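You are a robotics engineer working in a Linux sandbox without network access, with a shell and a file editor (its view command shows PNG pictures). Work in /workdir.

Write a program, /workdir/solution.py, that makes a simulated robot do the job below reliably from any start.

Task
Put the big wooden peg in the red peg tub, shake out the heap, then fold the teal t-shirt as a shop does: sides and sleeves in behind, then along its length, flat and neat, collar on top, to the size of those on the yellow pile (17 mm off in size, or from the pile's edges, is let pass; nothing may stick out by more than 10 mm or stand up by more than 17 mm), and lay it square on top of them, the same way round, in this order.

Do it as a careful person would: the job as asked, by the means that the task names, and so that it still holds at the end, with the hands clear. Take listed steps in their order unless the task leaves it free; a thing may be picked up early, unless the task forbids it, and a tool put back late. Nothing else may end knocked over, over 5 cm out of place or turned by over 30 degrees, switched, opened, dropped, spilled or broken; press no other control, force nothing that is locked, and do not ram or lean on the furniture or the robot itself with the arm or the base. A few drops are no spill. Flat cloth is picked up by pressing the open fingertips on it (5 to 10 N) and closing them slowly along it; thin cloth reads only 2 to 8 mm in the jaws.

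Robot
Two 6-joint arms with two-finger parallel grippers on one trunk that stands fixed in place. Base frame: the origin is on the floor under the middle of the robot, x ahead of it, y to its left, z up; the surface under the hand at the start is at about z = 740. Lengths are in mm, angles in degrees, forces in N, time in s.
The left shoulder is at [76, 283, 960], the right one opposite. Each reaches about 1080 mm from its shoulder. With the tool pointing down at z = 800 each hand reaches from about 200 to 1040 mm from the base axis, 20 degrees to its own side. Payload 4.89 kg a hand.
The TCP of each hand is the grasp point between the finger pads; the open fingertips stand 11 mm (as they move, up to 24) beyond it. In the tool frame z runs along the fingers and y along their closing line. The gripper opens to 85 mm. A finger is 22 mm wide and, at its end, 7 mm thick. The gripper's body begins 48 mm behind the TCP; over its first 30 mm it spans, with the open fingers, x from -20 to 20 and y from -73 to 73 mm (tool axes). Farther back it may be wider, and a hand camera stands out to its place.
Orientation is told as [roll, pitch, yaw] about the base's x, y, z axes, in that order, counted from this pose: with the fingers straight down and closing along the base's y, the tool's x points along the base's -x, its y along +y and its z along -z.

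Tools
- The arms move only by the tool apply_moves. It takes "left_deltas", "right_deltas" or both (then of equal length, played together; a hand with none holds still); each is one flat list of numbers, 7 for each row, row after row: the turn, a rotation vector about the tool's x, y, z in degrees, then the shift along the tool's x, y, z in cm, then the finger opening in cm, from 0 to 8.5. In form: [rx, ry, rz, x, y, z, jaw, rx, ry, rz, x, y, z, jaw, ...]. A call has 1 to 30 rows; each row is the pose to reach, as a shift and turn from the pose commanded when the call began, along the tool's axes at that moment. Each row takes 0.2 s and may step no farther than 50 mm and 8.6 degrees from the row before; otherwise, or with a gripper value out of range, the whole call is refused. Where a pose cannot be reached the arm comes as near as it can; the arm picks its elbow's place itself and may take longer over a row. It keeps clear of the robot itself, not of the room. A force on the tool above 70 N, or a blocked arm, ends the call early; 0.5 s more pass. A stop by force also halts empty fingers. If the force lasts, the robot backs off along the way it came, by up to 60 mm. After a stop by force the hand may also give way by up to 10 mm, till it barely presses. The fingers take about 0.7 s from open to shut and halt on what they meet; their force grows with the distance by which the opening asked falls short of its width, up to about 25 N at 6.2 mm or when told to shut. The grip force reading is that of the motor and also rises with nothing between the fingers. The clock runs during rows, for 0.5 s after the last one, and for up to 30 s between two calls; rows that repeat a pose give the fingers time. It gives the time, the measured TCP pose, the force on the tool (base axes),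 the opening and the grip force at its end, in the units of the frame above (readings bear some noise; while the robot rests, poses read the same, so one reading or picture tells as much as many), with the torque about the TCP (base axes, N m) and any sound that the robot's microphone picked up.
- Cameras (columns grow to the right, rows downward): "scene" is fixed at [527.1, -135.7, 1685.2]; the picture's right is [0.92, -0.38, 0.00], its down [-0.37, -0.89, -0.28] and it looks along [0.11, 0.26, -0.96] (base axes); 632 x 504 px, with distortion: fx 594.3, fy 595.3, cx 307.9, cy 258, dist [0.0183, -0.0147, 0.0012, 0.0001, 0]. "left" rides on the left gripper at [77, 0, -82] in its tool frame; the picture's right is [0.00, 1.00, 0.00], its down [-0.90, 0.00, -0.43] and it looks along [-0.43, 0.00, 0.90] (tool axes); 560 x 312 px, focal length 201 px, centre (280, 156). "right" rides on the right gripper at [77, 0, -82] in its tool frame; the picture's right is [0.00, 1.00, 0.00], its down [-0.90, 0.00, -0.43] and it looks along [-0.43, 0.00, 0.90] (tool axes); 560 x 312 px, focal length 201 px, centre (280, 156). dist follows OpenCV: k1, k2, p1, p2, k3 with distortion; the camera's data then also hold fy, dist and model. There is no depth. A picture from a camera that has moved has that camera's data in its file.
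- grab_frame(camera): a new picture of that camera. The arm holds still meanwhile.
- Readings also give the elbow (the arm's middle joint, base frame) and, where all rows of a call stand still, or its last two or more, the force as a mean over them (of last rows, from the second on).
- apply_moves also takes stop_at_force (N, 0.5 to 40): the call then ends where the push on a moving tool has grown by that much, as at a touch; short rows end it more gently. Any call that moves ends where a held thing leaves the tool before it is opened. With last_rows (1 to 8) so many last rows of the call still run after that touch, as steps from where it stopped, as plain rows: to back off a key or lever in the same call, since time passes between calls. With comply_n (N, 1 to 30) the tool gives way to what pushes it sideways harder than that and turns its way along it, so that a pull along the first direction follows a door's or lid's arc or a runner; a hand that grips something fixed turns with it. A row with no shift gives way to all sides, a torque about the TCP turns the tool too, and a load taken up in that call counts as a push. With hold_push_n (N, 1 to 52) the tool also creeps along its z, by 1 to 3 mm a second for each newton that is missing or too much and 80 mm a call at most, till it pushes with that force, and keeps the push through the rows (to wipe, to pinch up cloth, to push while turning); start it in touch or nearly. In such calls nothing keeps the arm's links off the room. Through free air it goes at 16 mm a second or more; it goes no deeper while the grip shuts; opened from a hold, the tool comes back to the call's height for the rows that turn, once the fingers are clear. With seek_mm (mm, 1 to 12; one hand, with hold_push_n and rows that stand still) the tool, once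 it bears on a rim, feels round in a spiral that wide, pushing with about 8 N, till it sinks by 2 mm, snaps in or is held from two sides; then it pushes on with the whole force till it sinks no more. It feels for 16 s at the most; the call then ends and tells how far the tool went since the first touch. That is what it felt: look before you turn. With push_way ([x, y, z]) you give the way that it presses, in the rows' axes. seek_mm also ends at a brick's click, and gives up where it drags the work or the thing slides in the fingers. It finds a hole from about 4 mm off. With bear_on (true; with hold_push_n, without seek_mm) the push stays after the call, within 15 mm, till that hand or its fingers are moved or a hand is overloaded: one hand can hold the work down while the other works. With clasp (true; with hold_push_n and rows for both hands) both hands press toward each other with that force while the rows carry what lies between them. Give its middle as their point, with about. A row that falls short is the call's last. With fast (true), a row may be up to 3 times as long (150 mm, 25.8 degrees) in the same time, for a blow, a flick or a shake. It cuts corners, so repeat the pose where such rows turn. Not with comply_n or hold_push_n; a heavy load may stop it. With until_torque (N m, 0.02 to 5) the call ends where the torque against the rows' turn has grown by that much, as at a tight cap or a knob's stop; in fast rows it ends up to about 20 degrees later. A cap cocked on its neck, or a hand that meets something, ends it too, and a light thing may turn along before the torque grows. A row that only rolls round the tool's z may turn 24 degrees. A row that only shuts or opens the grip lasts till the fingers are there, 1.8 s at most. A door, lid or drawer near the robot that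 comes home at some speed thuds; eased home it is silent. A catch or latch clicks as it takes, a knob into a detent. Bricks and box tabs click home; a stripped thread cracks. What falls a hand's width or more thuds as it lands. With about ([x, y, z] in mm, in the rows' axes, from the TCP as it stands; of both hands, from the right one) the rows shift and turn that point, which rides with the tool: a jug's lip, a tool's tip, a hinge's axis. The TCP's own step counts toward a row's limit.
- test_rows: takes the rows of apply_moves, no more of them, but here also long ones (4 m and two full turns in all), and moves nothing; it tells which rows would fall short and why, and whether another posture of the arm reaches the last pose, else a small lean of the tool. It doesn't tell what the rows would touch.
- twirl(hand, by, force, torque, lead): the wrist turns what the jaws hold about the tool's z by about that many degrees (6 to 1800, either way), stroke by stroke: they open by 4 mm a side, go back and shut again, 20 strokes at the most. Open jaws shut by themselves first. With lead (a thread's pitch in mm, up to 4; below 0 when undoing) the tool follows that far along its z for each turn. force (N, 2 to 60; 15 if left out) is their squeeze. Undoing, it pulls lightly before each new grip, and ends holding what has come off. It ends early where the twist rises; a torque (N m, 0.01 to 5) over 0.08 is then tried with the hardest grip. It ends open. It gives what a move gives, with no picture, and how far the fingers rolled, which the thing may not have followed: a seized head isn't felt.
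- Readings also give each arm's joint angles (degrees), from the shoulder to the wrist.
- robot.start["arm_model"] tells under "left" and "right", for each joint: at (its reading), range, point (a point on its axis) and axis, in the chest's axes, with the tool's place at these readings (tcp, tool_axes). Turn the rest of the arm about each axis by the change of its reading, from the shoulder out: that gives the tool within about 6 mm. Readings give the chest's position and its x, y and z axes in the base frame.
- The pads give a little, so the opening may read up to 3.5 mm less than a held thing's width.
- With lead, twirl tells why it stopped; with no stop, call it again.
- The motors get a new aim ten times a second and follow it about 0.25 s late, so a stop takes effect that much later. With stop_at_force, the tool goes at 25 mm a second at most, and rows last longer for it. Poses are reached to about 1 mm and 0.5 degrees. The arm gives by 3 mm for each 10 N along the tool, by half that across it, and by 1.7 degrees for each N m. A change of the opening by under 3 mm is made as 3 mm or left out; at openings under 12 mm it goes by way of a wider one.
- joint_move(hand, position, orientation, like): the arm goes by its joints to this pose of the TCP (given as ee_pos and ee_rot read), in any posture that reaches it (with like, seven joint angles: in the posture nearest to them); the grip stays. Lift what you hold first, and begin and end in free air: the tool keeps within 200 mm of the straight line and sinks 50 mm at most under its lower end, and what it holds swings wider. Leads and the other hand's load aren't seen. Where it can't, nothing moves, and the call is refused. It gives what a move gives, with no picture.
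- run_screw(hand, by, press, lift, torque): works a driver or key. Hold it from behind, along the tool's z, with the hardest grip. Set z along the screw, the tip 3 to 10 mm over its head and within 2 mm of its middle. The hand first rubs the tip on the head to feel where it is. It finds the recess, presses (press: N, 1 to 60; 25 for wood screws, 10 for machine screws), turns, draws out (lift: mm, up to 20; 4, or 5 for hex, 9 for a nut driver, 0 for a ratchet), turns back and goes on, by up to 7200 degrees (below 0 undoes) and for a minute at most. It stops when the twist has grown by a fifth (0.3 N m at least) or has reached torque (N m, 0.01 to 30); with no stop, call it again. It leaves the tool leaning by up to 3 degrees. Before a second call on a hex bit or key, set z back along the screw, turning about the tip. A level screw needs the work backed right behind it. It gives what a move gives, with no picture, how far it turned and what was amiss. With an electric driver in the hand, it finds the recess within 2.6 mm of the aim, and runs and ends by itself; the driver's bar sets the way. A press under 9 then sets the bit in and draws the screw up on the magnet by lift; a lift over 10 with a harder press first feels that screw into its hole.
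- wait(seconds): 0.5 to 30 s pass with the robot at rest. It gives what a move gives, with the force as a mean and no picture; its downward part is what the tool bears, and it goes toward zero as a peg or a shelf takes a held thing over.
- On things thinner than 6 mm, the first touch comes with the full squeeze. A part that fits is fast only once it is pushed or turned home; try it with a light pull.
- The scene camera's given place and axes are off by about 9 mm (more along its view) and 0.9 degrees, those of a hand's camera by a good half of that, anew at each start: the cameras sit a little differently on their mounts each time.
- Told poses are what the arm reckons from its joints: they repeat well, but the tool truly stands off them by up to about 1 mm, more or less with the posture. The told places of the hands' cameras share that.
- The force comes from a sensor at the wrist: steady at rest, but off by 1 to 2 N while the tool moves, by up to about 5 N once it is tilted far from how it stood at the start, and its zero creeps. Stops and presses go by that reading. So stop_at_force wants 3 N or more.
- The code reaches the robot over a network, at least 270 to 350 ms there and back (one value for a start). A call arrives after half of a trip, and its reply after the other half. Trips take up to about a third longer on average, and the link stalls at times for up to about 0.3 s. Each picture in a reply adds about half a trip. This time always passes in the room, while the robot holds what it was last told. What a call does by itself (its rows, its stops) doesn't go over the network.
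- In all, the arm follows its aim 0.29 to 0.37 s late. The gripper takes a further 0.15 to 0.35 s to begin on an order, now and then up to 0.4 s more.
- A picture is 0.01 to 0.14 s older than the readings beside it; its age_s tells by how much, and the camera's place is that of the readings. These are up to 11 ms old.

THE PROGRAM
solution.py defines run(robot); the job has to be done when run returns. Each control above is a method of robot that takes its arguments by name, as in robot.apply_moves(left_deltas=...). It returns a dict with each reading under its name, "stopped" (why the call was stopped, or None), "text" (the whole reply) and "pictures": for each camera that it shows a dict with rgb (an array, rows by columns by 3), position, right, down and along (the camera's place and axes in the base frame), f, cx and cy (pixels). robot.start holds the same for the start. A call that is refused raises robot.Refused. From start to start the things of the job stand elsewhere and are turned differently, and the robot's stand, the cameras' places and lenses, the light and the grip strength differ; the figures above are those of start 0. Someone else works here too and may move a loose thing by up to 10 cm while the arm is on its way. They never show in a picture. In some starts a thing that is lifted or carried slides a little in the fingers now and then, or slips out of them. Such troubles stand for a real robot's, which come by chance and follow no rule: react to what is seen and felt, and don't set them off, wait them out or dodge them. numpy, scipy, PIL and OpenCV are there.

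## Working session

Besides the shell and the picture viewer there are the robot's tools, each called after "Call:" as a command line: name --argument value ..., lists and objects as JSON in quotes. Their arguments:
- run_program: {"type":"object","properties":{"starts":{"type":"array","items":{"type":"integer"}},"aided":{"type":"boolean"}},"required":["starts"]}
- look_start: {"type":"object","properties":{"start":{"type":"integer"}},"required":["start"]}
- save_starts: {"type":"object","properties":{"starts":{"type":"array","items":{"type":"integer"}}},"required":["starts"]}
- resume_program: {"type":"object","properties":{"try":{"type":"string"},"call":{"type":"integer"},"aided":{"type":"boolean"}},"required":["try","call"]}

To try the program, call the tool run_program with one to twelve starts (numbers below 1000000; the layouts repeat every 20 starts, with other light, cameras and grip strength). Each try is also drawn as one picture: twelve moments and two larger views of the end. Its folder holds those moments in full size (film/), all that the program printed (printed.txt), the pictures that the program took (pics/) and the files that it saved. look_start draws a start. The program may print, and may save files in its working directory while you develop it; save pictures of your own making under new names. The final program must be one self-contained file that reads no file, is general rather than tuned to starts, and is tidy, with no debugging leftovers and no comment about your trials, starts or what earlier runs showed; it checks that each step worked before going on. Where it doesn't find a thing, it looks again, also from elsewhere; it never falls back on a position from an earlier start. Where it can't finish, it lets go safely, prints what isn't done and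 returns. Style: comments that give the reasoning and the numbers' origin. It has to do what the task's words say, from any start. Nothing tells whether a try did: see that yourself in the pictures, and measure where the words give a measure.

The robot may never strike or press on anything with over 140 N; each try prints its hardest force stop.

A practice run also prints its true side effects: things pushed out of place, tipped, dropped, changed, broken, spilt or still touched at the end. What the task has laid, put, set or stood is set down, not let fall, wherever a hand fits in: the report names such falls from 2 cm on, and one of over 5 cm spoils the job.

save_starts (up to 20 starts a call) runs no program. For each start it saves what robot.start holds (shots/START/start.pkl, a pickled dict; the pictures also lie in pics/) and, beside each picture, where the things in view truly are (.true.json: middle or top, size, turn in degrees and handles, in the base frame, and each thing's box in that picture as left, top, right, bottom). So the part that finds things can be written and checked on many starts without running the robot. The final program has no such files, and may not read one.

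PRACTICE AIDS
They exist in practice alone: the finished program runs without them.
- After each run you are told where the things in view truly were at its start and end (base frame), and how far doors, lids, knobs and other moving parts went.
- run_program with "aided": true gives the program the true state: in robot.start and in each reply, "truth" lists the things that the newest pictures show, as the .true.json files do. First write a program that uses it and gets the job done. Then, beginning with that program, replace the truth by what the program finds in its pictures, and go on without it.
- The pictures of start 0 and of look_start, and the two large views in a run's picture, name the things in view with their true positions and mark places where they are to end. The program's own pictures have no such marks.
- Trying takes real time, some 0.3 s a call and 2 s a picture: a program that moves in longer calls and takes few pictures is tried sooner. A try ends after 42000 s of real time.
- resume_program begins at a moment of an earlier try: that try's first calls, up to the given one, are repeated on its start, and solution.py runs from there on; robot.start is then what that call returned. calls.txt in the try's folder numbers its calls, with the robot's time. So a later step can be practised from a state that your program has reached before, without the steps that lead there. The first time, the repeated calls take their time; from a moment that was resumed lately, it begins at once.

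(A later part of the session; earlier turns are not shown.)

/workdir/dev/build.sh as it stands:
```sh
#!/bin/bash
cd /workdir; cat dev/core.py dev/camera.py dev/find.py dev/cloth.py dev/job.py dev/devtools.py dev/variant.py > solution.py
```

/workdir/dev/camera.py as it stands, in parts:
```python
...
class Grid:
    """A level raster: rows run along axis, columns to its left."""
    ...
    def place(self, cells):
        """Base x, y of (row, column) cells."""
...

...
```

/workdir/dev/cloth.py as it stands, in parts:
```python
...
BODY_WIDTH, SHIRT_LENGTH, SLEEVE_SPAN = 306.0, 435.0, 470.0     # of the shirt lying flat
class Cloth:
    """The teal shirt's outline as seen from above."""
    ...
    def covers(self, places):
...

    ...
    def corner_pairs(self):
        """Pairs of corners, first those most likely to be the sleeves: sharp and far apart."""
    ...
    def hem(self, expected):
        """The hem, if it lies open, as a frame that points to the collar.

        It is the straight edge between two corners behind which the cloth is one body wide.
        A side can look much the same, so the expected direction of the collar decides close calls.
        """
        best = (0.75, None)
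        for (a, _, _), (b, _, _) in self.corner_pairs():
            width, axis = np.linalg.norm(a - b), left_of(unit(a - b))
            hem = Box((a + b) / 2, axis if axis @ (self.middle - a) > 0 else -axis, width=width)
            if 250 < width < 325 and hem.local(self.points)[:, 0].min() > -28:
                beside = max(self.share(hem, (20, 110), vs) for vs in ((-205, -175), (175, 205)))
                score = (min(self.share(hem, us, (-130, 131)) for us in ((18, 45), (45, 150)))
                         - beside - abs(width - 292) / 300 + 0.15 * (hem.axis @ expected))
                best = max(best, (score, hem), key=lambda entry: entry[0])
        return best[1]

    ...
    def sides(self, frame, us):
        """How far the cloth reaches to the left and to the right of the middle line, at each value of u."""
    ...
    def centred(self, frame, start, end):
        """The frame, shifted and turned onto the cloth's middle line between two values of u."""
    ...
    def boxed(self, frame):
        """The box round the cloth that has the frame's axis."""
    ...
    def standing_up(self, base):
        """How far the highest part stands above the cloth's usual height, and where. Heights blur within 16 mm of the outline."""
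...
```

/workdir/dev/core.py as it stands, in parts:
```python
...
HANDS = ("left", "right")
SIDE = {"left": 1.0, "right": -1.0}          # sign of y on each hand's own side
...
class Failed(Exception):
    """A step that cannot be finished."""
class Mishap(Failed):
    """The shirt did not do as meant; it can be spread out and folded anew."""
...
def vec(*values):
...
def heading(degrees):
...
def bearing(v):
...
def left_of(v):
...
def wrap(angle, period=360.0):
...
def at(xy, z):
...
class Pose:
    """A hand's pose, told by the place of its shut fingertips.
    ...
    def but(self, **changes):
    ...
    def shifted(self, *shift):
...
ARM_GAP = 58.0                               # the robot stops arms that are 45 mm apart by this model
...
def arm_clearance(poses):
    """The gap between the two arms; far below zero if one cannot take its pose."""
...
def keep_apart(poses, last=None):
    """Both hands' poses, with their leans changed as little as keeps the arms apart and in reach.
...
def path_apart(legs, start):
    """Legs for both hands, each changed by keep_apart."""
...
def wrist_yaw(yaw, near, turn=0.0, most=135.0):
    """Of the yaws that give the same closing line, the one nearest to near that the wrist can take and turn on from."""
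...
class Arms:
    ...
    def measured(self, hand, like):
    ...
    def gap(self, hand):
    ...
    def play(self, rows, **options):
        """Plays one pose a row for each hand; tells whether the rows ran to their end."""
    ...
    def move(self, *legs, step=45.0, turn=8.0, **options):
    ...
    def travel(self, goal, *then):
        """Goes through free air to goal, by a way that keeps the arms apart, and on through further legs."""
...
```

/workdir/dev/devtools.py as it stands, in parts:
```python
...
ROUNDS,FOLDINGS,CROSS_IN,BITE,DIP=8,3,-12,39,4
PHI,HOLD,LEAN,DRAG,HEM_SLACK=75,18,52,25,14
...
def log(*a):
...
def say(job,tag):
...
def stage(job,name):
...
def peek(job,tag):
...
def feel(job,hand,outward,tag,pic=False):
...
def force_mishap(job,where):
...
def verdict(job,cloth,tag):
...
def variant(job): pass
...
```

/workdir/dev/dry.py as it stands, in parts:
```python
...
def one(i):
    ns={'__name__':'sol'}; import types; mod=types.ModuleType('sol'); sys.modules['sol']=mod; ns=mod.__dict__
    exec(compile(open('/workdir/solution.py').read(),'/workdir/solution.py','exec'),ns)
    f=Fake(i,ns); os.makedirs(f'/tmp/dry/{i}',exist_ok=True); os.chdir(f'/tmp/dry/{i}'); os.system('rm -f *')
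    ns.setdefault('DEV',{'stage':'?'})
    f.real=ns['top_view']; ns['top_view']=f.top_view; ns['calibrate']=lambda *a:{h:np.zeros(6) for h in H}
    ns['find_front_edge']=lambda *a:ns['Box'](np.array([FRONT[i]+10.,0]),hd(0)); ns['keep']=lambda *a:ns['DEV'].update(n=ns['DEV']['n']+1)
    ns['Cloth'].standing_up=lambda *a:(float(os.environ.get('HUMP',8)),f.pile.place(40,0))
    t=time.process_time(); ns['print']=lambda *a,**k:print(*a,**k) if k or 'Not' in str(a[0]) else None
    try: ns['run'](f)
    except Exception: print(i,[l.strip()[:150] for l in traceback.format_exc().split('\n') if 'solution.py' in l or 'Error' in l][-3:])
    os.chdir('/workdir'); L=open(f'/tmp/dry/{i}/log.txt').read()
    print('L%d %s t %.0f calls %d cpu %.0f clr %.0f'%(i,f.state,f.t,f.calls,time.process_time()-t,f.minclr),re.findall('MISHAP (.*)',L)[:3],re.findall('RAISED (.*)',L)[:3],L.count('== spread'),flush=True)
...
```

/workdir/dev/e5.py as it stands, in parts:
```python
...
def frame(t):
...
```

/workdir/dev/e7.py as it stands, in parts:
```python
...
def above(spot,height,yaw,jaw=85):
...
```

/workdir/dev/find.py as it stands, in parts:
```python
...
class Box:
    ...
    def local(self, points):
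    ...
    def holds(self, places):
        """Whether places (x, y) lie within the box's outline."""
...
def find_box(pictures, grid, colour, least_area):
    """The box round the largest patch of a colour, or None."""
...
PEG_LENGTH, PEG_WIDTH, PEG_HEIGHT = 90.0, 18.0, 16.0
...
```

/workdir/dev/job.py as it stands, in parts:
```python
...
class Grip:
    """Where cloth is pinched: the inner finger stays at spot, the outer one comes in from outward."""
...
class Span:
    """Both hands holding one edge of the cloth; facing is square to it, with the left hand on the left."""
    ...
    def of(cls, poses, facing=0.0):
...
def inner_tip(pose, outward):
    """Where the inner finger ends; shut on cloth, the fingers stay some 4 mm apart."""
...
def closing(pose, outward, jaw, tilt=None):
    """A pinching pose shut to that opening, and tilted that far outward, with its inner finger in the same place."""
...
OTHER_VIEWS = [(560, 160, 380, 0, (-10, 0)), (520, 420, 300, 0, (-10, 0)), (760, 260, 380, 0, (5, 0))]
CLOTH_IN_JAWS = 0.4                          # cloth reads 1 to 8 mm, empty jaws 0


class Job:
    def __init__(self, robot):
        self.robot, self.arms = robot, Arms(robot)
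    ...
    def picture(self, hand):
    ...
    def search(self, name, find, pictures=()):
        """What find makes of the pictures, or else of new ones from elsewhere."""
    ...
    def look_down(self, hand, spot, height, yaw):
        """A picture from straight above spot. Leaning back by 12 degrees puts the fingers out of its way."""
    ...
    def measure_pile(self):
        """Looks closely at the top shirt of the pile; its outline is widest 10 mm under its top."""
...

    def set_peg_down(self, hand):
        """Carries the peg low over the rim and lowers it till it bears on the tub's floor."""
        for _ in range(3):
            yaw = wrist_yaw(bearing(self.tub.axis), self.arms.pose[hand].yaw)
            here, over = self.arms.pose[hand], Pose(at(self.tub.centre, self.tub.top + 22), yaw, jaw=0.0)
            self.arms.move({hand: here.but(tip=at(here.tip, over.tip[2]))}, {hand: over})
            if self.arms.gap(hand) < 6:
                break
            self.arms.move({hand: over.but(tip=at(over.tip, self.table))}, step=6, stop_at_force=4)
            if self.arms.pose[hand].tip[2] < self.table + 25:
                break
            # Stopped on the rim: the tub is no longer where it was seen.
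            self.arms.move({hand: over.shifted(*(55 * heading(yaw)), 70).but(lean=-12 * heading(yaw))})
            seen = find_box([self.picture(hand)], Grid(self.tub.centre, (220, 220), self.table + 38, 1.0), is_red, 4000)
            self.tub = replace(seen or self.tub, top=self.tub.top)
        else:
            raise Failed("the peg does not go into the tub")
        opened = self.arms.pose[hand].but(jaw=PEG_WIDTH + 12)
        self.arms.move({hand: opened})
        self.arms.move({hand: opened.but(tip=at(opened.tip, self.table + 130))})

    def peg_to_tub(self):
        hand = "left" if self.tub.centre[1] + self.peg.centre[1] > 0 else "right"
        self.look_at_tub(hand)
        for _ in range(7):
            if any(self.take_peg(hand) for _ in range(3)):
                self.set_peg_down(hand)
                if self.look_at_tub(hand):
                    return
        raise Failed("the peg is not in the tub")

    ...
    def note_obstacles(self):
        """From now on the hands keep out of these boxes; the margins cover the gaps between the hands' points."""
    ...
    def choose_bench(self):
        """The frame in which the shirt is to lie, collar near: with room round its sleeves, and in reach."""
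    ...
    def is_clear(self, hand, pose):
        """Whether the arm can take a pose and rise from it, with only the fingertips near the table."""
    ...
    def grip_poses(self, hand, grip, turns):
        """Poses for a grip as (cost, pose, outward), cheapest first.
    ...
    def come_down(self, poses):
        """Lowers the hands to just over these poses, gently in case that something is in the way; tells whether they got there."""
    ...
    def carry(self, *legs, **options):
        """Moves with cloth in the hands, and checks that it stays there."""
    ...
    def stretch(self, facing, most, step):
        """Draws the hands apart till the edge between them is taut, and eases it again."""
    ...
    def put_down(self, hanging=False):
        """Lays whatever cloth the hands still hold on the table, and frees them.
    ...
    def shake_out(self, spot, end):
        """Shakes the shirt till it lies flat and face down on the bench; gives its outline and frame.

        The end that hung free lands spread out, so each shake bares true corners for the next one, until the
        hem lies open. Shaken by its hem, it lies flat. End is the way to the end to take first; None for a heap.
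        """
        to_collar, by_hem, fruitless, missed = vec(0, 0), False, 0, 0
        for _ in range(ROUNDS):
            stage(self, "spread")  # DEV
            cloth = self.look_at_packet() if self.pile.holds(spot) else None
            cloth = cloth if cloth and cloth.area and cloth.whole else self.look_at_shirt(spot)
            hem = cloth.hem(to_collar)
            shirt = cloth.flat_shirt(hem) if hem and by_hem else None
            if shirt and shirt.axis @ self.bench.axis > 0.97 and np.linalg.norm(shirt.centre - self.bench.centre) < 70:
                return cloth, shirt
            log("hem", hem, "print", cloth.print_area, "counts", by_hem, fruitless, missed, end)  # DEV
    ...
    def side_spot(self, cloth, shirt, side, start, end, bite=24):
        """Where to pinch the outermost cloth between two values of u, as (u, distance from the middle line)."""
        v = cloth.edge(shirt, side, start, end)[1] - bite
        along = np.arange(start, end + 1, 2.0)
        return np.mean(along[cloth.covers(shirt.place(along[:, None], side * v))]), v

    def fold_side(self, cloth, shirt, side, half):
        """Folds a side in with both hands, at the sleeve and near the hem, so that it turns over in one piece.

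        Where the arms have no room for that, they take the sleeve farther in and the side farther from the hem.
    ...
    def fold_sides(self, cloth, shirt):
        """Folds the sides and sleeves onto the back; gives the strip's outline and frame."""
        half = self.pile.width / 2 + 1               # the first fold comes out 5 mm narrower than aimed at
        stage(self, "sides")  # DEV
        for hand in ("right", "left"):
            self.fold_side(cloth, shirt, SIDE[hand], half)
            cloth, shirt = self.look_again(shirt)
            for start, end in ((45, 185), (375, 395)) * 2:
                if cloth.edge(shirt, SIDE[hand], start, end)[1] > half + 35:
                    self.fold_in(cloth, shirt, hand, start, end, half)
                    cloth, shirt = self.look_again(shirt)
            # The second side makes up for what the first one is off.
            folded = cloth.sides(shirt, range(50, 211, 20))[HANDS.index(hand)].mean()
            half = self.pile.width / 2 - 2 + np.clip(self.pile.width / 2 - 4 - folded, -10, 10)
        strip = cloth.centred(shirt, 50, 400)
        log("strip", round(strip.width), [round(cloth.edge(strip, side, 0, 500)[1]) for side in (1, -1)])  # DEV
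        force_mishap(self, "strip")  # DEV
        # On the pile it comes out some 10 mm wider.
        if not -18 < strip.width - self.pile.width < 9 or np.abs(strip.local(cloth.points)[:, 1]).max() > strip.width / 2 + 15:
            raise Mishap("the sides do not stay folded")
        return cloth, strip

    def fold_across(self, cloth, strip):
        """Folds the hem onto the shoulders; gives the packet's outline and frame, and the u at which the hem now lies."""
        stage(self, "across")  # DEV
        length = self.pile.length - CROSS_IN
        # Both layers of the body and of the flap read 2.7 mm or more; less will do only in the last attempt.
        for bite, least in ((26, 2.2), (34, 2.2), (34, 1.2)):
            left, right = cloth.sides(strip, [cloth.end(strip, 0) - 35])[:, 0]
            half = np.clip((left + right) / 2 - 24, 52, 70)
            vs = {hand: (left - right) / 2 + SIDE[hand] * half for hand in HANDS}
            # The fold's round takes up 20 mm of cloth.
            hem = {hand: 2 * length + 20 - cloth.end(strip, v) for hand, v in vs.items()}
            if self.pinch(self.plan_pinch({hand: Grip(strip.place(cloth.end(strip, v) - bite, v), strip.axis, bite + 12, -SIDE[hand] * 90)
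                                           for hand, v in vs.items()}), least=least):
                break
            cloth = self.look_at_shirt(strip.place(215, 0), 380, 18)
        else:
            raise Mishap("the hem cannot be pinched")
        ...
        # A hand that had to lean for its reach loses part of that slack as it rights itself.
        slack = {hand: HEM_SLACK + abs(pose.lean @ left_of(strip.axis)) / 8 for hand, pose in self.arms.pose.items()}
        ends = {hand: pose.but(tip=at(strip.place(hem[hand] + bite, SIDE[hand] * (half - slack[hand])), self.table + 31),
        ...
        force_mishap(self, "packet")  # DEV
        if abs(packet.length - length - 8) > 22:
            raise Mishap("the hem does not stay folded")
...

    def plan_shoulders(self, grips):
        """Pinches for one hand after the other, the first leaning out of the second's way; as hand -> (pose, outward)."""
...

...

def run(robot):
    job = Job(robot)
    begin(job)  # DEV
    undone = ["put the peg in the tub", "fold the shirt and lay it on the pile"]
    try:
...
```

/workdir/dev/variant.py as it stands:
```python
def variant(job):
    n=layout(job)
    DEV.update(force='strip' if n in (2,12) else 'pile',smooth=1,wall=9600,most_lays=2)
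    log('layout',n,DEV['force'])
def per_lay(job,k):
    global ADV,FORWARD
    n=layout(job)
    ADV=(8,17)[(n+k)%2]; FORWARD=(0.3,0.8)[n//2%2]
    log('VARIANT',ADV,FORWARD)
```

```bash
cd /workdir; python3 - <<'EOF'
s=open('dev/job.py').read()
def rep(a,b):
    global s
    assert s.count(a)==1,(s.count(a),a)
    s=s.replace(a,b)
def cut(a,b,new):
    global s
    i=s.index(a); j=s.index(b,i); s=s[:i]+new+s[j:]

rep('''CLOTH_IN_JAWS = 0.4                          # cloth reads 1 to 8 mm, empty jaws 0
''','''CLOTH_IN_JAWS = 0.4                          # cloth reads 1 to 8 mm, empty jaws 0
SHAKES = 10                                  # at most; a heap needs two, a half folded shirt up to seven
FOLDINGS = 3                                 # at most
HOLDING_LEAN = 38.0                          # leaning out so far, two arms have room to hold a packet's shoulders
''')

# ---- the peg: put it back if the tub cannot be hit
cut('    def set_peg_down(self, hand):','    def peg_to_tub(self):','''    def lower_peg(self, hand, over):
        """Carries the peg level to a pose and lowers it till it bears; lets go and rises only if that is low down."""
        here = self.arms.pose[hand]
        self.arms.move({hand: here.but(tip=at(here.tip, over.tip[2]))}, {hand: over})
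        if self.arms.gap(hand) > 6:
            self.arms.move({hand: over.but(tip=at(over.tip, self.table))}, step=6, stop_at_force=4)
            if self.arms.pose[hand].tip[2] > self.table + 25:
                return False
        # Opened any wider, the fingers would push the tub.
        opened = self.arms.pose[hand].but(jaw=PEG_WIDTH + 12)
        self.arms.move({hand: opened})
        self.arms.move({hand: opened.but(tip=at(opened.tip, self.table + 130))})
        return True

    def set_peg_down(self, hand):
        """Sets the peg on the tub's floor, passing low over the rim; failing that, back where it lay."""
        taken = self.arms.pose[hand]
        for _ in range(3):
            yaw = wrist_yaw(bearing(self.tub.axis), self.arms.pose[hand].yaw)
            over = Pose(at(self.tub.centre, self.tub.top + 22), yaw, jaw=0.0)
            if self.lower_peg(hand, over):
                return
            # Stopped on the rim: the tub is no longer where it was seen.
            self.arms.move({hand: over.shifted(*(55 * heading(yaw)), 70).but(lean=-12 * heading(yaw))})
            seen = find_box([self.picture(hand)], Grid(self.tub.centre, (220, 220), self.table + 38, 1.0), is_red, 4000)
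            self.tub = replace(seen or self.tub, top=self.tub.top)
        self.lower_peg(hand, taken.but(tip=at(taken.tip, self.tub.top + 22)))
        raise Failed("the peg does not go into the tub")

''')

rep("for _ in range(ROUNDS):","for _ in range(SHAKES):")
rep('''        along = np.arange(start, end + 1, 2.0)
        return np.mean(along[cloth.covers(shirt.place(along[:, None], side * v))]), v
''','''        along = np.arange(start, end + 1, 2.0)
        covered = along[cloth.covers(shirt.place(along[:, None], side * v))]
        if not len(covered):
            raise Mishap("the shirt's side is not where it should be")
        return covered.mean(), v
''')
rep("half = self.pile.width / 2 + 1               # the first fold comes out 5 mm narrower than aimed at",
    "half = self.pile.width / 2 + 2               # the first fold comes out 5 mm nearer the middle than aimed at")
rep("half = self.pile.width / 2 - 2 + np.clip(self.pile.width / 2 - 4 - folded, -10, 10)","half = self.pile.width / 2 - 1 + np.clip(self.pile.width / 2 - 3 - folded, -10, 10)")
rep("if not -18 < strip.width - self.pile.width < 9 or","if not -18 < strip.width - self.pile.width < 12 or")
rep("        length = self.pile.length - CROSS_IN\n","        length = self.pile.length + 16               # the fold comes out 6 mm longer, and 10 mm shorter on the pile\n")
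rep("slack = {hand: HEM_SLACK + abs(","slack = {hand: 14 + abs(")
rep("if abs(packet.length - length - 8) > 22:","if abs(packet.length - length - 6) > 22:")

cut('    def plan_shoulders(self, grips):','def run(robot):','''    # ------------------------------------------------------------ laying it on the pile

    def plan_shoulders(self, grips):
        """Pinches for one hand after the other, the first leaning out of the second's way; as hand -> (pose, outward)."""
        options = {hand: [option for option in self.grip_poses(hand, grips[hand], (0, 10, -10, 20, -20, 30, -30))
                          if self.is_clear(hand, closing(*option[1:], 0.0, HOLDING_LEAN).but(yaw=option[1].yaw - 4 * SIDE[hand]))]
                   for hand in HANDS}
        choices = sorted(product(options["left"], options["right"]), key=lambda choice: sum(option[0] ** 2 for option in choice))
        for choice in choices:
            plan = {hand: option[1:] for hand, option in zip(HANDS, choice)}
            for first, second in (HANDS, HANDS[::-1]):
                if all(arm_clearance({first: closing(*plan[first], 0.0, HOLDING_LEAN), second: pose}) > ARM_GAP - 4
                       for pose in (plan[second][0], plan[second][0].shifted(0, 0, 40), closing(*plan[second], 0.0, 20))):
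                    return {first: plan[first], second: plan[second]}
        raise Mishap("the hands cannot get at the shoulders")

    def pinch_stack(self, hand, pose, outward):
        """Pinches all layers of the packet's edge; gives the thickness held.

        The inner finger holds the stack down with 8 N. The hand tilts more and more as it shuts, so that the
        outer finger keeps just over the table and pushes the lowest layers up into the jaws as well.
        """
        self.arms.move({hand: pose.shifted(0, 0, 52)})
        if not self.come_down({hand: pose}):
            return 0.0
        self.arms.play({hand: [self.arms.pose[hand]] * 7}, hold_push_n=8)
        pose, felt = self.arms.pose[hand], self.arms.measured(hand, pose)
        # The fingers swing on links: wide open they are 13 mm shorter than shut.
        height = inner_tip(felt, outward)[2] + 13 * ((pose.jaw - 12) / 73) ** 2 - self.table
        feel(self, hand, outward, "pressed %.1f" % height)  # DEV
        jaws = [*np.arange(pose.jaw, 11, -4), 8.0]
        poses = [pose]
        for jaw in jaws:
            # The fingers' outer faces are 7 mm farther apart than the opening; a row may turn by 7 degrees.
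            tilt = math.degrees(math.asin(np.clip(height - 0.5, 0, 12) / (jaw + 7)))
            poses.append(closing(pose, outward, jaw, min(tilt, 30, 7 - poses[-1].lean @ outward)))
        poses = poses[1:]
        # The jaws begin two rows later than the arm, so they are told two rows earlier.
        rows = [pose.but(jaw=jaw) for pose, jaw in zip([poses[0]] * 3 + poses + poses[-1:], [jaws[0], *jaws[:-1]] + [0.0] * 4)]
        self.arms.play({hand: rows}, hold_push_n=8)
        feel(self, hand, outward, "shut")  # DEV
        self.arms.move({hand: closing(self.arms.pose[hand], outward, 0.0, HOLDING_LEAN).shifted(0, 0, 4)})
        feel(self, hand, outward, "leant", True)  # DEV
        return self.arms.gap(hand)

    def take_packet(self, cloth, packet, hem):
        """Pinches the packet at both shoulders; gives the u at which it is held.

        Held from its sides, all layers keep their lengths and the collar stays free.
        """
        stage(self, "pile")  # DEV
        hold = np.clip(hem, 40, 70) + 18             # the whole width of a finger bears on the hem
        log("hold", round(hold))  # DEV
        # The fingers close 15 degrees askew, which gives the wrists the travel to turn the packet over.
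        # The inner one stands on the pressed stack, 39 mm in and 4 mm high, the outer one just beside it.
        grips = {hand: Grip(packet.place(hold, SIDE[hand] * (edge - 39)), heading(bearing(packet.axis) + SIDE[hand] * 105),
                            54.7, -SIDE[hand] * 165, step=4, most=195)
                 for hand, edge in zip(HANDS, cloth.sides(packet, [hold])[:, 0])}
        plan = self.plan_shoulders(grips)
        log("shoulders", [(h[0], np.round(packet.local(p.tip)), round(p.yaw), np.round(p.lean)) for h, (p, _) in plan.items()])  # DEV
        self.arms.travel({hand: pose.shifted(*(outward * wait), 90).but(yaw=float(np.clip(pose.yaw, -most, most)))
                          for (hand, (pose, outward)), (wait, most) in zip(plan.items(), ((0, 180), (130, 140)))})
        for hand, (pose, outward) in plan.items():
            # All layers read 4.2 mm or more, the upper half alone about 3. A second pinch takes a deeper bite.
            if self.pinch_stack(hand, pose, outward) < 3.8:
                self.arms.move({hand: self.arms.pose[hand].but(jaw=pose.jaw)}, {hand: pose.shifted(0, 0, 12)})
                deeper = pose.shifted(*(8 * packet.axis - 4 * outward), 0).but(jaw=pose.jaw + 10)
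                if self.pinch_stack(hand, deeper, outward) < 3.0:
                    raise Mishap("the shoulders cannot be pinched")
        return hold

    def lay_on_pile(self, packet, hold):
        """Turns the held packet face up in the air and draws it onto the pile from the near edge, like a page."""
        # It comes to rest 2 mm left of where it is aimed.
        pile, held = replace(self.pile, centre=self.pile.place(0, -2)), dict(self.arms.pose)
        hang = packet.length - hold + 10             # how far it hangs below the fingertips

        def poses(frame, u, z, roll, wider=0.0):
            """Both hands at u in a frame, with the packet turned over by that share of half a turn."""
            result = {}
            for hand, pose in held.items():
                slant = -SIDE[hand] * (pose.yaw - bearing(packet.axis)) - 90
                way = heading(bearing(frame.axis) - SIDE[hand] * (slant + roll * (180 - 2 * slant)))
                result[hand] = Pose(at(frame.place(u, packet.local(pose.tip)[1] + wider * SIDE[hand]), z),
                                    bearing(frame.axis) - SIDE[hand] * (90 + slant * (1 - 2 * roll)),
                                    (HOLDING_LEAN + 14 * math.sin(math.pi * roll) + 4 * roll) * way, 0.0)
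            return result

        self.carry(*path_apart([poses(packet, hold + 30, self.table + 70, 0.15),
                                poses(packet, hold + 95, self.table + hang - 20, 0.4),
                                poses(packet, hold + 115, pile.top + hang + 25, 0.5)], held), step=28)
        # The pinches have gathered up some 35 mm of its width. Drawing the hands apart gives that back;
        # where the gathers catch, it takes a second pull.
        half, most = Span.of(held).half, min(pile.width + 48 - packet.width, 50) / 2
        for limit in (most, most - 2):
            wider = self.stretch(bearing(packet.axis), 2 * (half + limit), 2.0).half - half
            log("wider %.1f" % wider)  # DEV
            if wider > most - 6:
                break
        peek(self, "hang")  # DEV
        # Its lower end touches down 25 mm short and is dragged into place, which keeps it straight.
        end = packet.length / 2 - hold + 1
        near = end - hang - 25
        self.carry(*path_apart([poses(pile, near, pile.top + hang + 25, 0.5, wider)], self.arms.pose), step=28)
        # Till the hands are low, the collar is kept pointing up: hanging down, it would be caught under the packet.
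        self.carry(*path_apart([poses(pile, near, pile.top + hang - 5, 0.5, wider),
                                poses(pile, near + 0.45 * hang, pile.top + 0.62 * hang, 0.625, wider),
                                poses(pile, end - 40, pile.top + 45, 0.75, wider),
                                poses(pile, end - 18, pile.top + 25, 0.75, wider)], self.arms.pose), step=20)
        peek(self, "page")  # DEV
        # The hands go on as they roll the collar down, or the cloth behind them would buckle.
        self.carry(*path_apart([poses(pile, end, pile.top + 20, 1.0, wider)], self.arms.pose), step=20)
        peek(self, "laid")  # DEV
        opened = {hand: pose.but(jaw=30.0) for hand, pose in self.arms.pose.items()}
        self.arms.move(opened)
        self.arms.move(*[{hand: pose.shifted(*(out * SIDE[hand] * left_of(pile.axis)), up) for hand, pose in opened.items()}
                         for out, up in ((45, 0), (60, 40), (60, 110))], step=20)

    def look_at_packet(self):
        """The packet on the pile, each corner seen from nearly straight above."""
        pile = self.pile
        yaw = wrist_yaw(bearing(pile.axis) + 90, 90)
        pictures = [self.look_down("right", pile.place(u, v), pile.top - self.table + 320, yaw)[0]
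                    for u, v in ((-90, -60), (90, -60), (90, 60), (-90, 60))]
        return Cloth(pictures, Grid(pile.centre, (200, 180), pile.top + 14, 1.0, pile.axis), self.tabletop)

    def smooth(self, packet):
        """Strokes both shoulders a little apart and forward, which takes up slack behind the collar.

        The strokes are short and opposed, or they would drag the whole packet along.
        """
        def poses(stroke, height):
            return {hand: Pose(at(packet.place(packet.length / 2 - 38 + 0.6 * stroke, SIDE[hand] * (54 + stroke)), self.pile.top + height),
                               bearing(packet.axis) - SIDE[hand] * 90, -25 * SIDE[hand] * left_of(packet.axis), 0.0) for hand in HANDS}

        low, stroked = keep_apart(poses(0, 7)), poses(10, 7)
        self.arms.travel(keep_apart(poses(0, 90), low))
        if self.come_down(low):
            self.arms.play({hand: [pose] * 6 for hand, pose in self.arms.pose.items()}, hold_push_n=4)
            self.arms.move({hand: pose.shifted(*(stroked[hand].tip - low[hand].tip)) for hand, pose in self.arms.pose.items()},
                           step=2.5, hold_push_n=4)
            say(self, "stroked"); log("smoothed")  # DEV
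        self.arms.move({hand: pose.shifted(0, 0, 90) for hand, pose in self.arms.pose.items()}, step=20)

    def check_on_pile(self):
        """Smooths the packet if it is short or has a hump behind the collar, and holds it against the task's limits."""
        pile = self.pile
        # The yellow shirts' rounded rims and their collars' tips lie outside the outline that was measured.
        size = vec(pile.length + 13, pile.width + 7)
        for strokes_left in (2, 1, 0):
            stage(self, "first")  # DEV
            cloth = self.look_at_packet()
            verdict(self, cloth, "FIRST")  # DEV
            if not (cloth.area and cloth.whole and cloth.face_up):
                raise Mishap("the shirt does not lie face up on the pile")
            packet = cloth.boxed(cloth.centred(pile, -90, 60))
            off_size = vec(packet.length, packet.width) - size
            height, hump = cloth.standing_up(pile.top)
            u, v = packet.local(hump)
            slack = off_size[0] < -8 or (height > 7 and u > -25 and abs(v) < 60)
            log("VERDICT", vec(packet.length, packet.width), pile.local(cloth.points).max(axis=0), pile.local(cloth.points).min(axis=0), "turn %.1f" % wrap(bearing(packet.axis) - bearing(pile.axis)), "hump %d %d" % (u, v), [round(float(x), 1) for x in (np.abs(off_size).max(), 0, 0, height + 2)])  # DEV
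            # A stroke adds up to 6 mm to the length and 4 mm to the width.
            if not (strokes_left and slack and (off_size < (6, 9)).all()):
                break
            self.smooth(packet)
        force_mishap(self, "pile")  # DEV
        placed = pile.local(cloth.points)
        edges = [*cloth.sides(packet, range(-90, 61, 10)), [cloth.end(replace(packet, axis=-packet.axis), v) for v in range(-70, 71, 10)]]
        # Each limit is the task's, less 2 mm for what the pictures may be off. They also round a peak off by 2 mm.
        measures = {"off in size": (np.abs(off_size).max(), 15),
                    "off the pile's edges": (np.abs([placed.max(axis=0) - size / 2, placed.min(axis=0) + size / 2]).max(), 15),
                    "sticking out": (max(np.max(edge) - np.median(edge) for edge in edges), 8),
                    "standing up": (height + 2, 15)}
        report = ", ".join(f"{amount:.0f} mm {name}" for name, (amount, _) in measures.items())
        if any(amount > limit for amount, limit in measures.values()):
            raise Mishap(f"the folded shirt is not neat enough: {report}")
        print(f"The shirt lies on the pile, {packet.length:.0f} by {packet.width:.0f} mm: {report}.")

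    # ------------------------------------------------------------ the whole

    def fold_and_stack(self):
        """Shakes the shirt out, folds it and lays it on the pile; starts over if that does not turn out well."""
        self.choose_bench()
        self.note_obstacles()
        spot, end = self.heap.centre, None
        for foldings_left in reversed(range(FOLDINGS)):
            try:
                cloth, shirt = self.shake_out(spot, end)
                cloth, strip = self.fold_sides(cloth, shirt)
                cloth, packet, hem = self.fold_across(cloth, strip)
                self.measure_pile()
                self.note_obstacles()
                self.lay_on_pile(packet, self.take_packet(cloth, packet, hem))
                self.check_on_pile()
                return
            except (Mishap, self.robot.Refused) as mishap:
                log("MISHAP", mishap)  # DEV
                if not foldings_left:
                    raise
                print(f"Starting over with the shirt, as {mishap}.")
                self.put_down()
                # A packet falls open when taken by its collar end, a strip when taken by its hem.
                seen = self.search("teal shirt", self.shirt_in)
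                spot = seen.centre
                end = self.pile.axis if self.pile.holds(spot) else self.bench.axis * (1 if seen.length > 350 else -1)

    def withdraw(self):
        """Sets down what the hands may still hold and takes them clear of everything."""
        if self.bench:
            self.put_down()
        self.arms.travel({hand: Pose(vec(480, SIDE[hand] * 330, self.table + 320), self.arms.pose[hand].yaw) for hand in HANDS})


''')
rep('''    undone = ["put the peg in the tub", "fold the shirt and lay it on the pile"]''','''    undone = ["put the peg in the tub", "shake the shirt out, fold it and lay it on the pile"]''')
open('dev/job.py','w').write(s)

s=open('dev/cloth.py').read()
rep('''        A side can look much the same, so the expected direction of the collar decides close calls.
        """
        best = (0.75, None)
        for (a, _, _), (b, _, _) in self.corner_pairs():
''','''        A side can look much the same, so the expected direction of the collar decides close calls.
        So can the edge of a shirt that lies folded in two, but that covers less than 280 mm of the body.
        """
        best = (0.75, None)
        for (a, _, _), (b, _, _) in self.corner_pairs() if self.area > 280 * BODY_WIDTH else ():
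''')
open('dev/cloth.py','w').write(s)

d=open('dev/devtools.py').read()
import re
d=re.sub(r'ROUNDS,FOLDINGS.*\nPHI.*\nPAGE.*\nPUSH.*\n','',d)
open('dev/devtools.py','w').write(d)
open('dev/variant.py','w').write('')
open('dev/head.py','w').write('''"""Puts the peg in its tub, then shakes the teal t-shirt out, folds it and lays it on the yellow pile.

Everything is found with the two hand cameras, which are calibrated first; heights are felt.
The shirt is shaken by its sleeves, which bares its hem, then by its hem, and drawn over the
table's edge so that it lies flat and face down. Its sides are folded in, its hem is folded up,
and the packet is taken by its shoulders and turned over onto the pile. Each step is checked;
where the shirt does not turn out well, it is shaken out and folded anew.

Lengths are in mm and angles in degrees, in the base frame unless a frame (u, v) is named.
"""
''')
open('dev/build.sh','w').write('''#!/bin/bash
cd /workdir
if [ "$1" = final ]; then cat dev/head.py dev/core.py dev/camera.py dev/find.py dev/cloth.py dev/job.py | grep -v '# DEV$' > solution.py
else cat dev/head.py dev/core.py dev/camera.py dev/find.py dev/cloth.py dev/job.py dev/devtools.py dev/variant.py > solution.py; fi
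''')
EOF
bash dev/build.sh final; python3 -m pyflakes solution.py 2>&1 | head; grep -n -E 'DEV|log\(|say\(|peek' solution.py; python3 - <<'EOF'
import ast,builtins,symtable
src=open('/workdir/solution.py').read(); t=symtable.symtable(src,'s','exec'); G={s.get_name() for s in t.get_symbols() if s.is_assigned() or s.is_imported() or s.is_namespace()}
used=set()
def walk(t):
    for s in t.get_symbols():
        if s.is_referenced() and (s.is_global() or t.get_type()=='module'):
            used.add(s.get_name())
            if s.get_name() not in G and not hasattr(builtins,s.get_name()): print('undefined',s.get_name(),t.get_name())
    for c in t.get_children(): walk(c)
walk(t); print('unused',G-used)
import re
for m in re.findall(r'def (\w+)',src):
    if len(re.findall(r'\b'+m+r'\b',src))<2: print('unused def',m)
print(len(src.split('\n')),max(map(len,src.split('\n'))))
EOF
sed -i "s/L=open(f'\/tmp\/dry\/{i}\/log.txt').read()/L=open(f'\/tmp\/dry\/{i}\/log.txt').read() if os.path.exists(f'\/tmp\/dry\/{i}\/log.txt') else ''/; s/if k or 'Not' in str(a\[0\]) else None/if k or 1 else None/" dev/dry.py; python3 dev/dry.py 2>&1 | cut -c1-200 | head -70
```

```text
< truncated: earlier output is in /tmp/bash_jobs.1000/43a3c33d26c0/stdout >
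the shirt, as the shirt does not lie face up on the pile.
Not done: shake the shirt out, fold it and lay it on the pile (the shirt does not lie face up on the pile).
L1 flat t 666 calls 228 cpu 64 clr 56 [] [] 0
Starting over with the shirt, as the shirt does not lie face up on the pile.
Starting over with the shirt, as the shirt does not lie face up on the pile.
Not done: shake the shirt out, fold it and lay it on the pile (the shirt does not lie face up on the pile).
L0 flat t 706 calls 241 cpu 72 clr 55 [] [] 0
Starting over with the shirt, as the shirt does not lie face up on the pile.
Starting over with the shirt, as the shirt does not lie face up on the pile.
Not done: shake the shirt out, fold it and lay it on the pile (the shirt does not lie face up on the pile).
L2 flat t 686 calls 238 cpu 44 clr 56 [] [] 0
Starting over with the shirt, as the shirt does not lie face up on the pile.
Starting over with the shirt, as the shirt does not lie face up on the pile.
Not done: shake the shirt out, fold it and lay it on the pile (the shirt does not lie face up on the pile).
L3 flat t 691 calls 239 cpu 48 clr 56 [] [] 0
Starting over with the shirt, as the shirt does not lie face up on the pile.
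Starting over with the shirt, as the shirt does not lie face up on the pile.
Not done: shake the shirt out, fold it and lay it on the pile (the shirt does not lie face up on the pile).
L4 flat t 695 calls 239 cpu 56 clr 54 [] [] 0
Starting over with the shirt, as the shirt does not lie face up on the pile.
Starting over with the shirt, as the shirt does not lie face up on the pile.
Not done: shake the shirt out, fold it and lay it on the pile (the shirt does not lie face up on the pile).
L5 flat t 690 calls 238 cpu 64 clr 53 [] [] 0
Starting over with the shirt, as the shirt does not lie face up on the pile.
Starting over with the shirt, as the shirt does not lie face up on the pile.
Not done: shake the shirt out, fold it and lay it on the pile (the shirt does not lie face up on the pile).
L6 flat t 688 calls 238 cpu 50 clr 54 [] [] 0
Starting over with the shirt, as the shirt does not lie face up on the pile.
Starting over with the shirt, as the shirt does not lie face up on the pile.
Not done: shake the shirt out, fold it and lay it on the pile (the shirt does not lie face up on the pile).
L8 flat t 669 calls 235 cpu 45 clr 56 [] [] 0
Starting over with the shirt, as the shirt does not lie face up on the pile.
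Starting over with the shirt, as the shirt does not lie face up on the pile.
Not done: shake the shirt out, fold it and lay it on the pile (the shirt does not lie face up on the pile).
L7 flat t 697 calls 241 cpu 82 clr 56 [] [] 0
Starting over with the shirt, as the shirt does not lie face up on the pile.
Starting over with the shirt, as the shirt does not lie face up on the pile.
Not done: shake the shirt out, fold it and lay it on the pile (the shirt does not lie face up on the pile).
L9 flat t 687 calls 237 cpu 61 clr 56 [] [] 0
Starting over with the shirt, as the shirt does not lie face up on the pile.
Starting over with the shirt, as the shirt does not lie face up on the pile.
Not done: shake the shirt out, fold it and lay it on the pile (the shirt does not lie face up on the pile).
L10 flat t 670 calls 236 cpu 64 clr 56 [] [] 0
Starting over with the shirt, as the shirt does not lie face up on the pile.
Starting over with the shirt, as the shirt does not lie face up on the pile.
Not done: shake the shirt out, fold it and lay it on the pile (the shirt does not lie face up on the pile).
L12 flat t 690 calls 239 cpu 49 clr 56 [] [] 0
Starting over with the shirt, as the shirt does not lie face up on the pile.
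Starting over with the shirt, as the shirt does not lie face up on the pile.
Not done: shake the shirt out, fold it and lay it on the pile (the shirt does not lie face up on the pile).
L11 flat t 688 calls 239 cpu 65 clr 55 [] [] 0
Starting over with the shirt, as the shirt does not lie face up on the pile.
Starting ove
Still running in the background as job /tmp/bash_jobs.1000/43a3c33d26c0 (pid 13257).
```

```bash
cd /workdir; kill -- -$(cat /tmp/bash_jobs.1000/43a3c33d26c0/pid) 2>/dev/null; head -8 /tmp/bash_jobs.1000/43a3c33d26c0/stdout | cut -c1-200; python3 - <<'EOF'
s=open('dev/dry.py').read()
s=s.replace("""    ns.setdefault('DEV',{'stage':'?'})
""","""    if 'DEV' not in ns:
        ns['DEV']={'stage':'survey'}
        def staged(name,stage):
            fn=getattr(ns['Job'],name); setattr(ns['Job'],name,lambda *a,**k:(ns['DEV'].update(stage=stage),fn(*a,**k))[1])
        for a,b in (('shake_out','spread'),('take_packet','pile'),('check_on_pile','first')): staged(a,b)
""")
open('dev/dry.py','w').write(s)
EOF
timeout 560 python3 dev/dry.py 2>&1 | cut -c1-200 | head -50
```

```text
python3.13: No module named pyflakes
426:    light = np.log(rgb.sum(axis=2) + 30)
453:            light = np.log(rgb.sum(axis=2) + 20)
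527:    red, green, blue = np.log(blur(rgb, 0.7) + 4).transpose(2, 0, 1)
604:    light = np.log(top_view(pictures, grid)[0].sum(axis=2) + 30)
626:    light = np.log(rgb.sum(axis=2) + 30)
654:            logs = np.log(rgb + 10)
unused {'run'}
The shirt lies on the pile, 223 by 180 mm: 10 mm off in size, 7 mm off the pile's edges, 0 mm sticking out, 10 mm standing up.
L0 done t 309 calls 113 cpu 28 clr 55 [] [] 0
The shirt lies on the pile, 223 by 180 mm: 10 mm off in size, 7 mm off the pile's edges, 0 mm sticking out, 10 mm standing up.
L1 done t 306 calls 112 cpu 34 clr 56 [] [] 0
The shirt lies on the pile, 223 by 180 mm: 10 mm off in size, 7 mm off the pile's edges, 0 mm sticking out, 10 mm standing up.
L2 done t 301 calls 112 cpu 19 clr 56 [] [] 0
The shirt lies on the pile, 223 by 180 mm: 10 mm off in size, 7 mm off the pile's edges, 0 mm sticking out, 10 mm standing up.
L3 done t 311 calls 113 cpu 18 clr 56 [] [] 0
The shirt lies on the pile, 223 by 180 mm: 10 mm off in size, 7 mm off the pile's edges, 0 mm sticking out, 10 mm standing up.
L4 done t 306 calls 113 cpu 24 clr 54 [] [] 0
The shirt lies on the pile, 223 by 180 mm: 10 mm off in size, 7 mm off the pile's edges, 0 mm sticking out, 10 mm standing up.
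L5 done t 302 calls 112 cpu 23 clr 53 [] [] 0
The shirt lies on the pile, 223 by 180 mm: 10 mm off in size, 7 mm off the pile's edges, 0 mm sticking out, 10 mm standing up.
L6 done t 302 calls 112 cpu 20 clr 54 [] [] 0
The shirt lies on the pile, 223 by 180 mm: 10 mm off in size, 7 mm off the pile's edges, 0 mm sticking out, 10 mm standing up.
L7 done t 307 calls 113 cpu 29 clr 56 [] [] 0
The shirt lies on the pile, 223 by 180 mm: 10 mm off in size, 7 mm off the pile's edges, 0 mm sticking out, 10 mm standing up.
L8 done t 304 calls 113 cpu 25 clr 56 [] [] 0
The shirt lies on the pile, 223 by 180 mm: 10 mm off in size, 7 mm off the pile's edges, 0 mm sticking out, 10 mm standing up.
L9 done t 308 calls 113 cpu 30 clr 56 [] [] 0
The shirt lies on the pile, 223 by 180 mm: 10 mm off in size, 7 mm off the pile's edges, 0 mm sticking out, 10 mm standing up.
L10 done t 296 calls 112 cpu 31 clr 56 [] [] 0
The shirt lies on the pile, 223 by 180 mm: 10 mm off in size, 7 mm off the pile's edges, 0 mm sticking out, 10 mm standing up.
L11 done t 303 calls 113 cpu 28 clr 55 [] [] 0
The shirt lies on the pile, 223 by 180 mm: 10 mm off in size, 7 mm off the pile's edges, 0 mm sticking out, 10 mm standing up.
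L12 done t 308 calls 113 cpu 25 clr 56 [] [] 0
The shirt lies on the pile, 223 by 180 mm: 10 mm off in size, 7 mm off the pile's edges, 0 mm sticking out, 10 mm standing up.
L13 done t 304 calls 112 cpu 21 clr 56 [] [] 0
The shirt lies on the pile, 223 by 180 mm: 10 mm off in size, 7 mm off the pile's edges, 0 mm sticking out, 10 mm standing up.
L14 done t 301 calls 112 cpu 38 clr 56 [] [] 0
The shirt lies on the pile, 223 by 180 mm: 10 mm off in size, 7 mm off the pile's edges, 0 mm sticking out, 10 mm standing up.
L15 done t 304 calls 113 cpu 27 clr 55 [] [] 0
The shirt lies on the pile, 223 by 180 mm: 10 mm off in size, 7 mm off the pile's edges, 0 mm sticking out, 10 mm standing up.
L17 done t 303 calls 113 cpu 25 clr 56 [] [] 0
The shirt lies on the pile, 223 by 180 mm: 10 mm off in size, 7 mm off the pile's edges, 0 mm sticking out, 10 mm standing up.
L16 done t 309 calls 113 cpu 27 clr 56 [] [] 0
The shirt lies on the pile, 223 by 180 mm: 10 mm off in size, 7 mm off the pile's edges, 0 mm sticking out, 10 mm standing up.
L18 done t 301 calls 112 cpu 23 clr 56 [] [] 0
The shirt lies on the pile, 223 by 180 mm: 10 mm off in size, 7 mm off the pile's edges, 0 mm sticking out, 10 mm standing up.
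L19 done t 303 calls 112 cpu 27 clr 54 [] [] 0
```

```bash
cd /workdir; bash dev/build.sh final; grep -c DEV solution.py; cp solution.py dev/final_024.txt
```

```text
0
```

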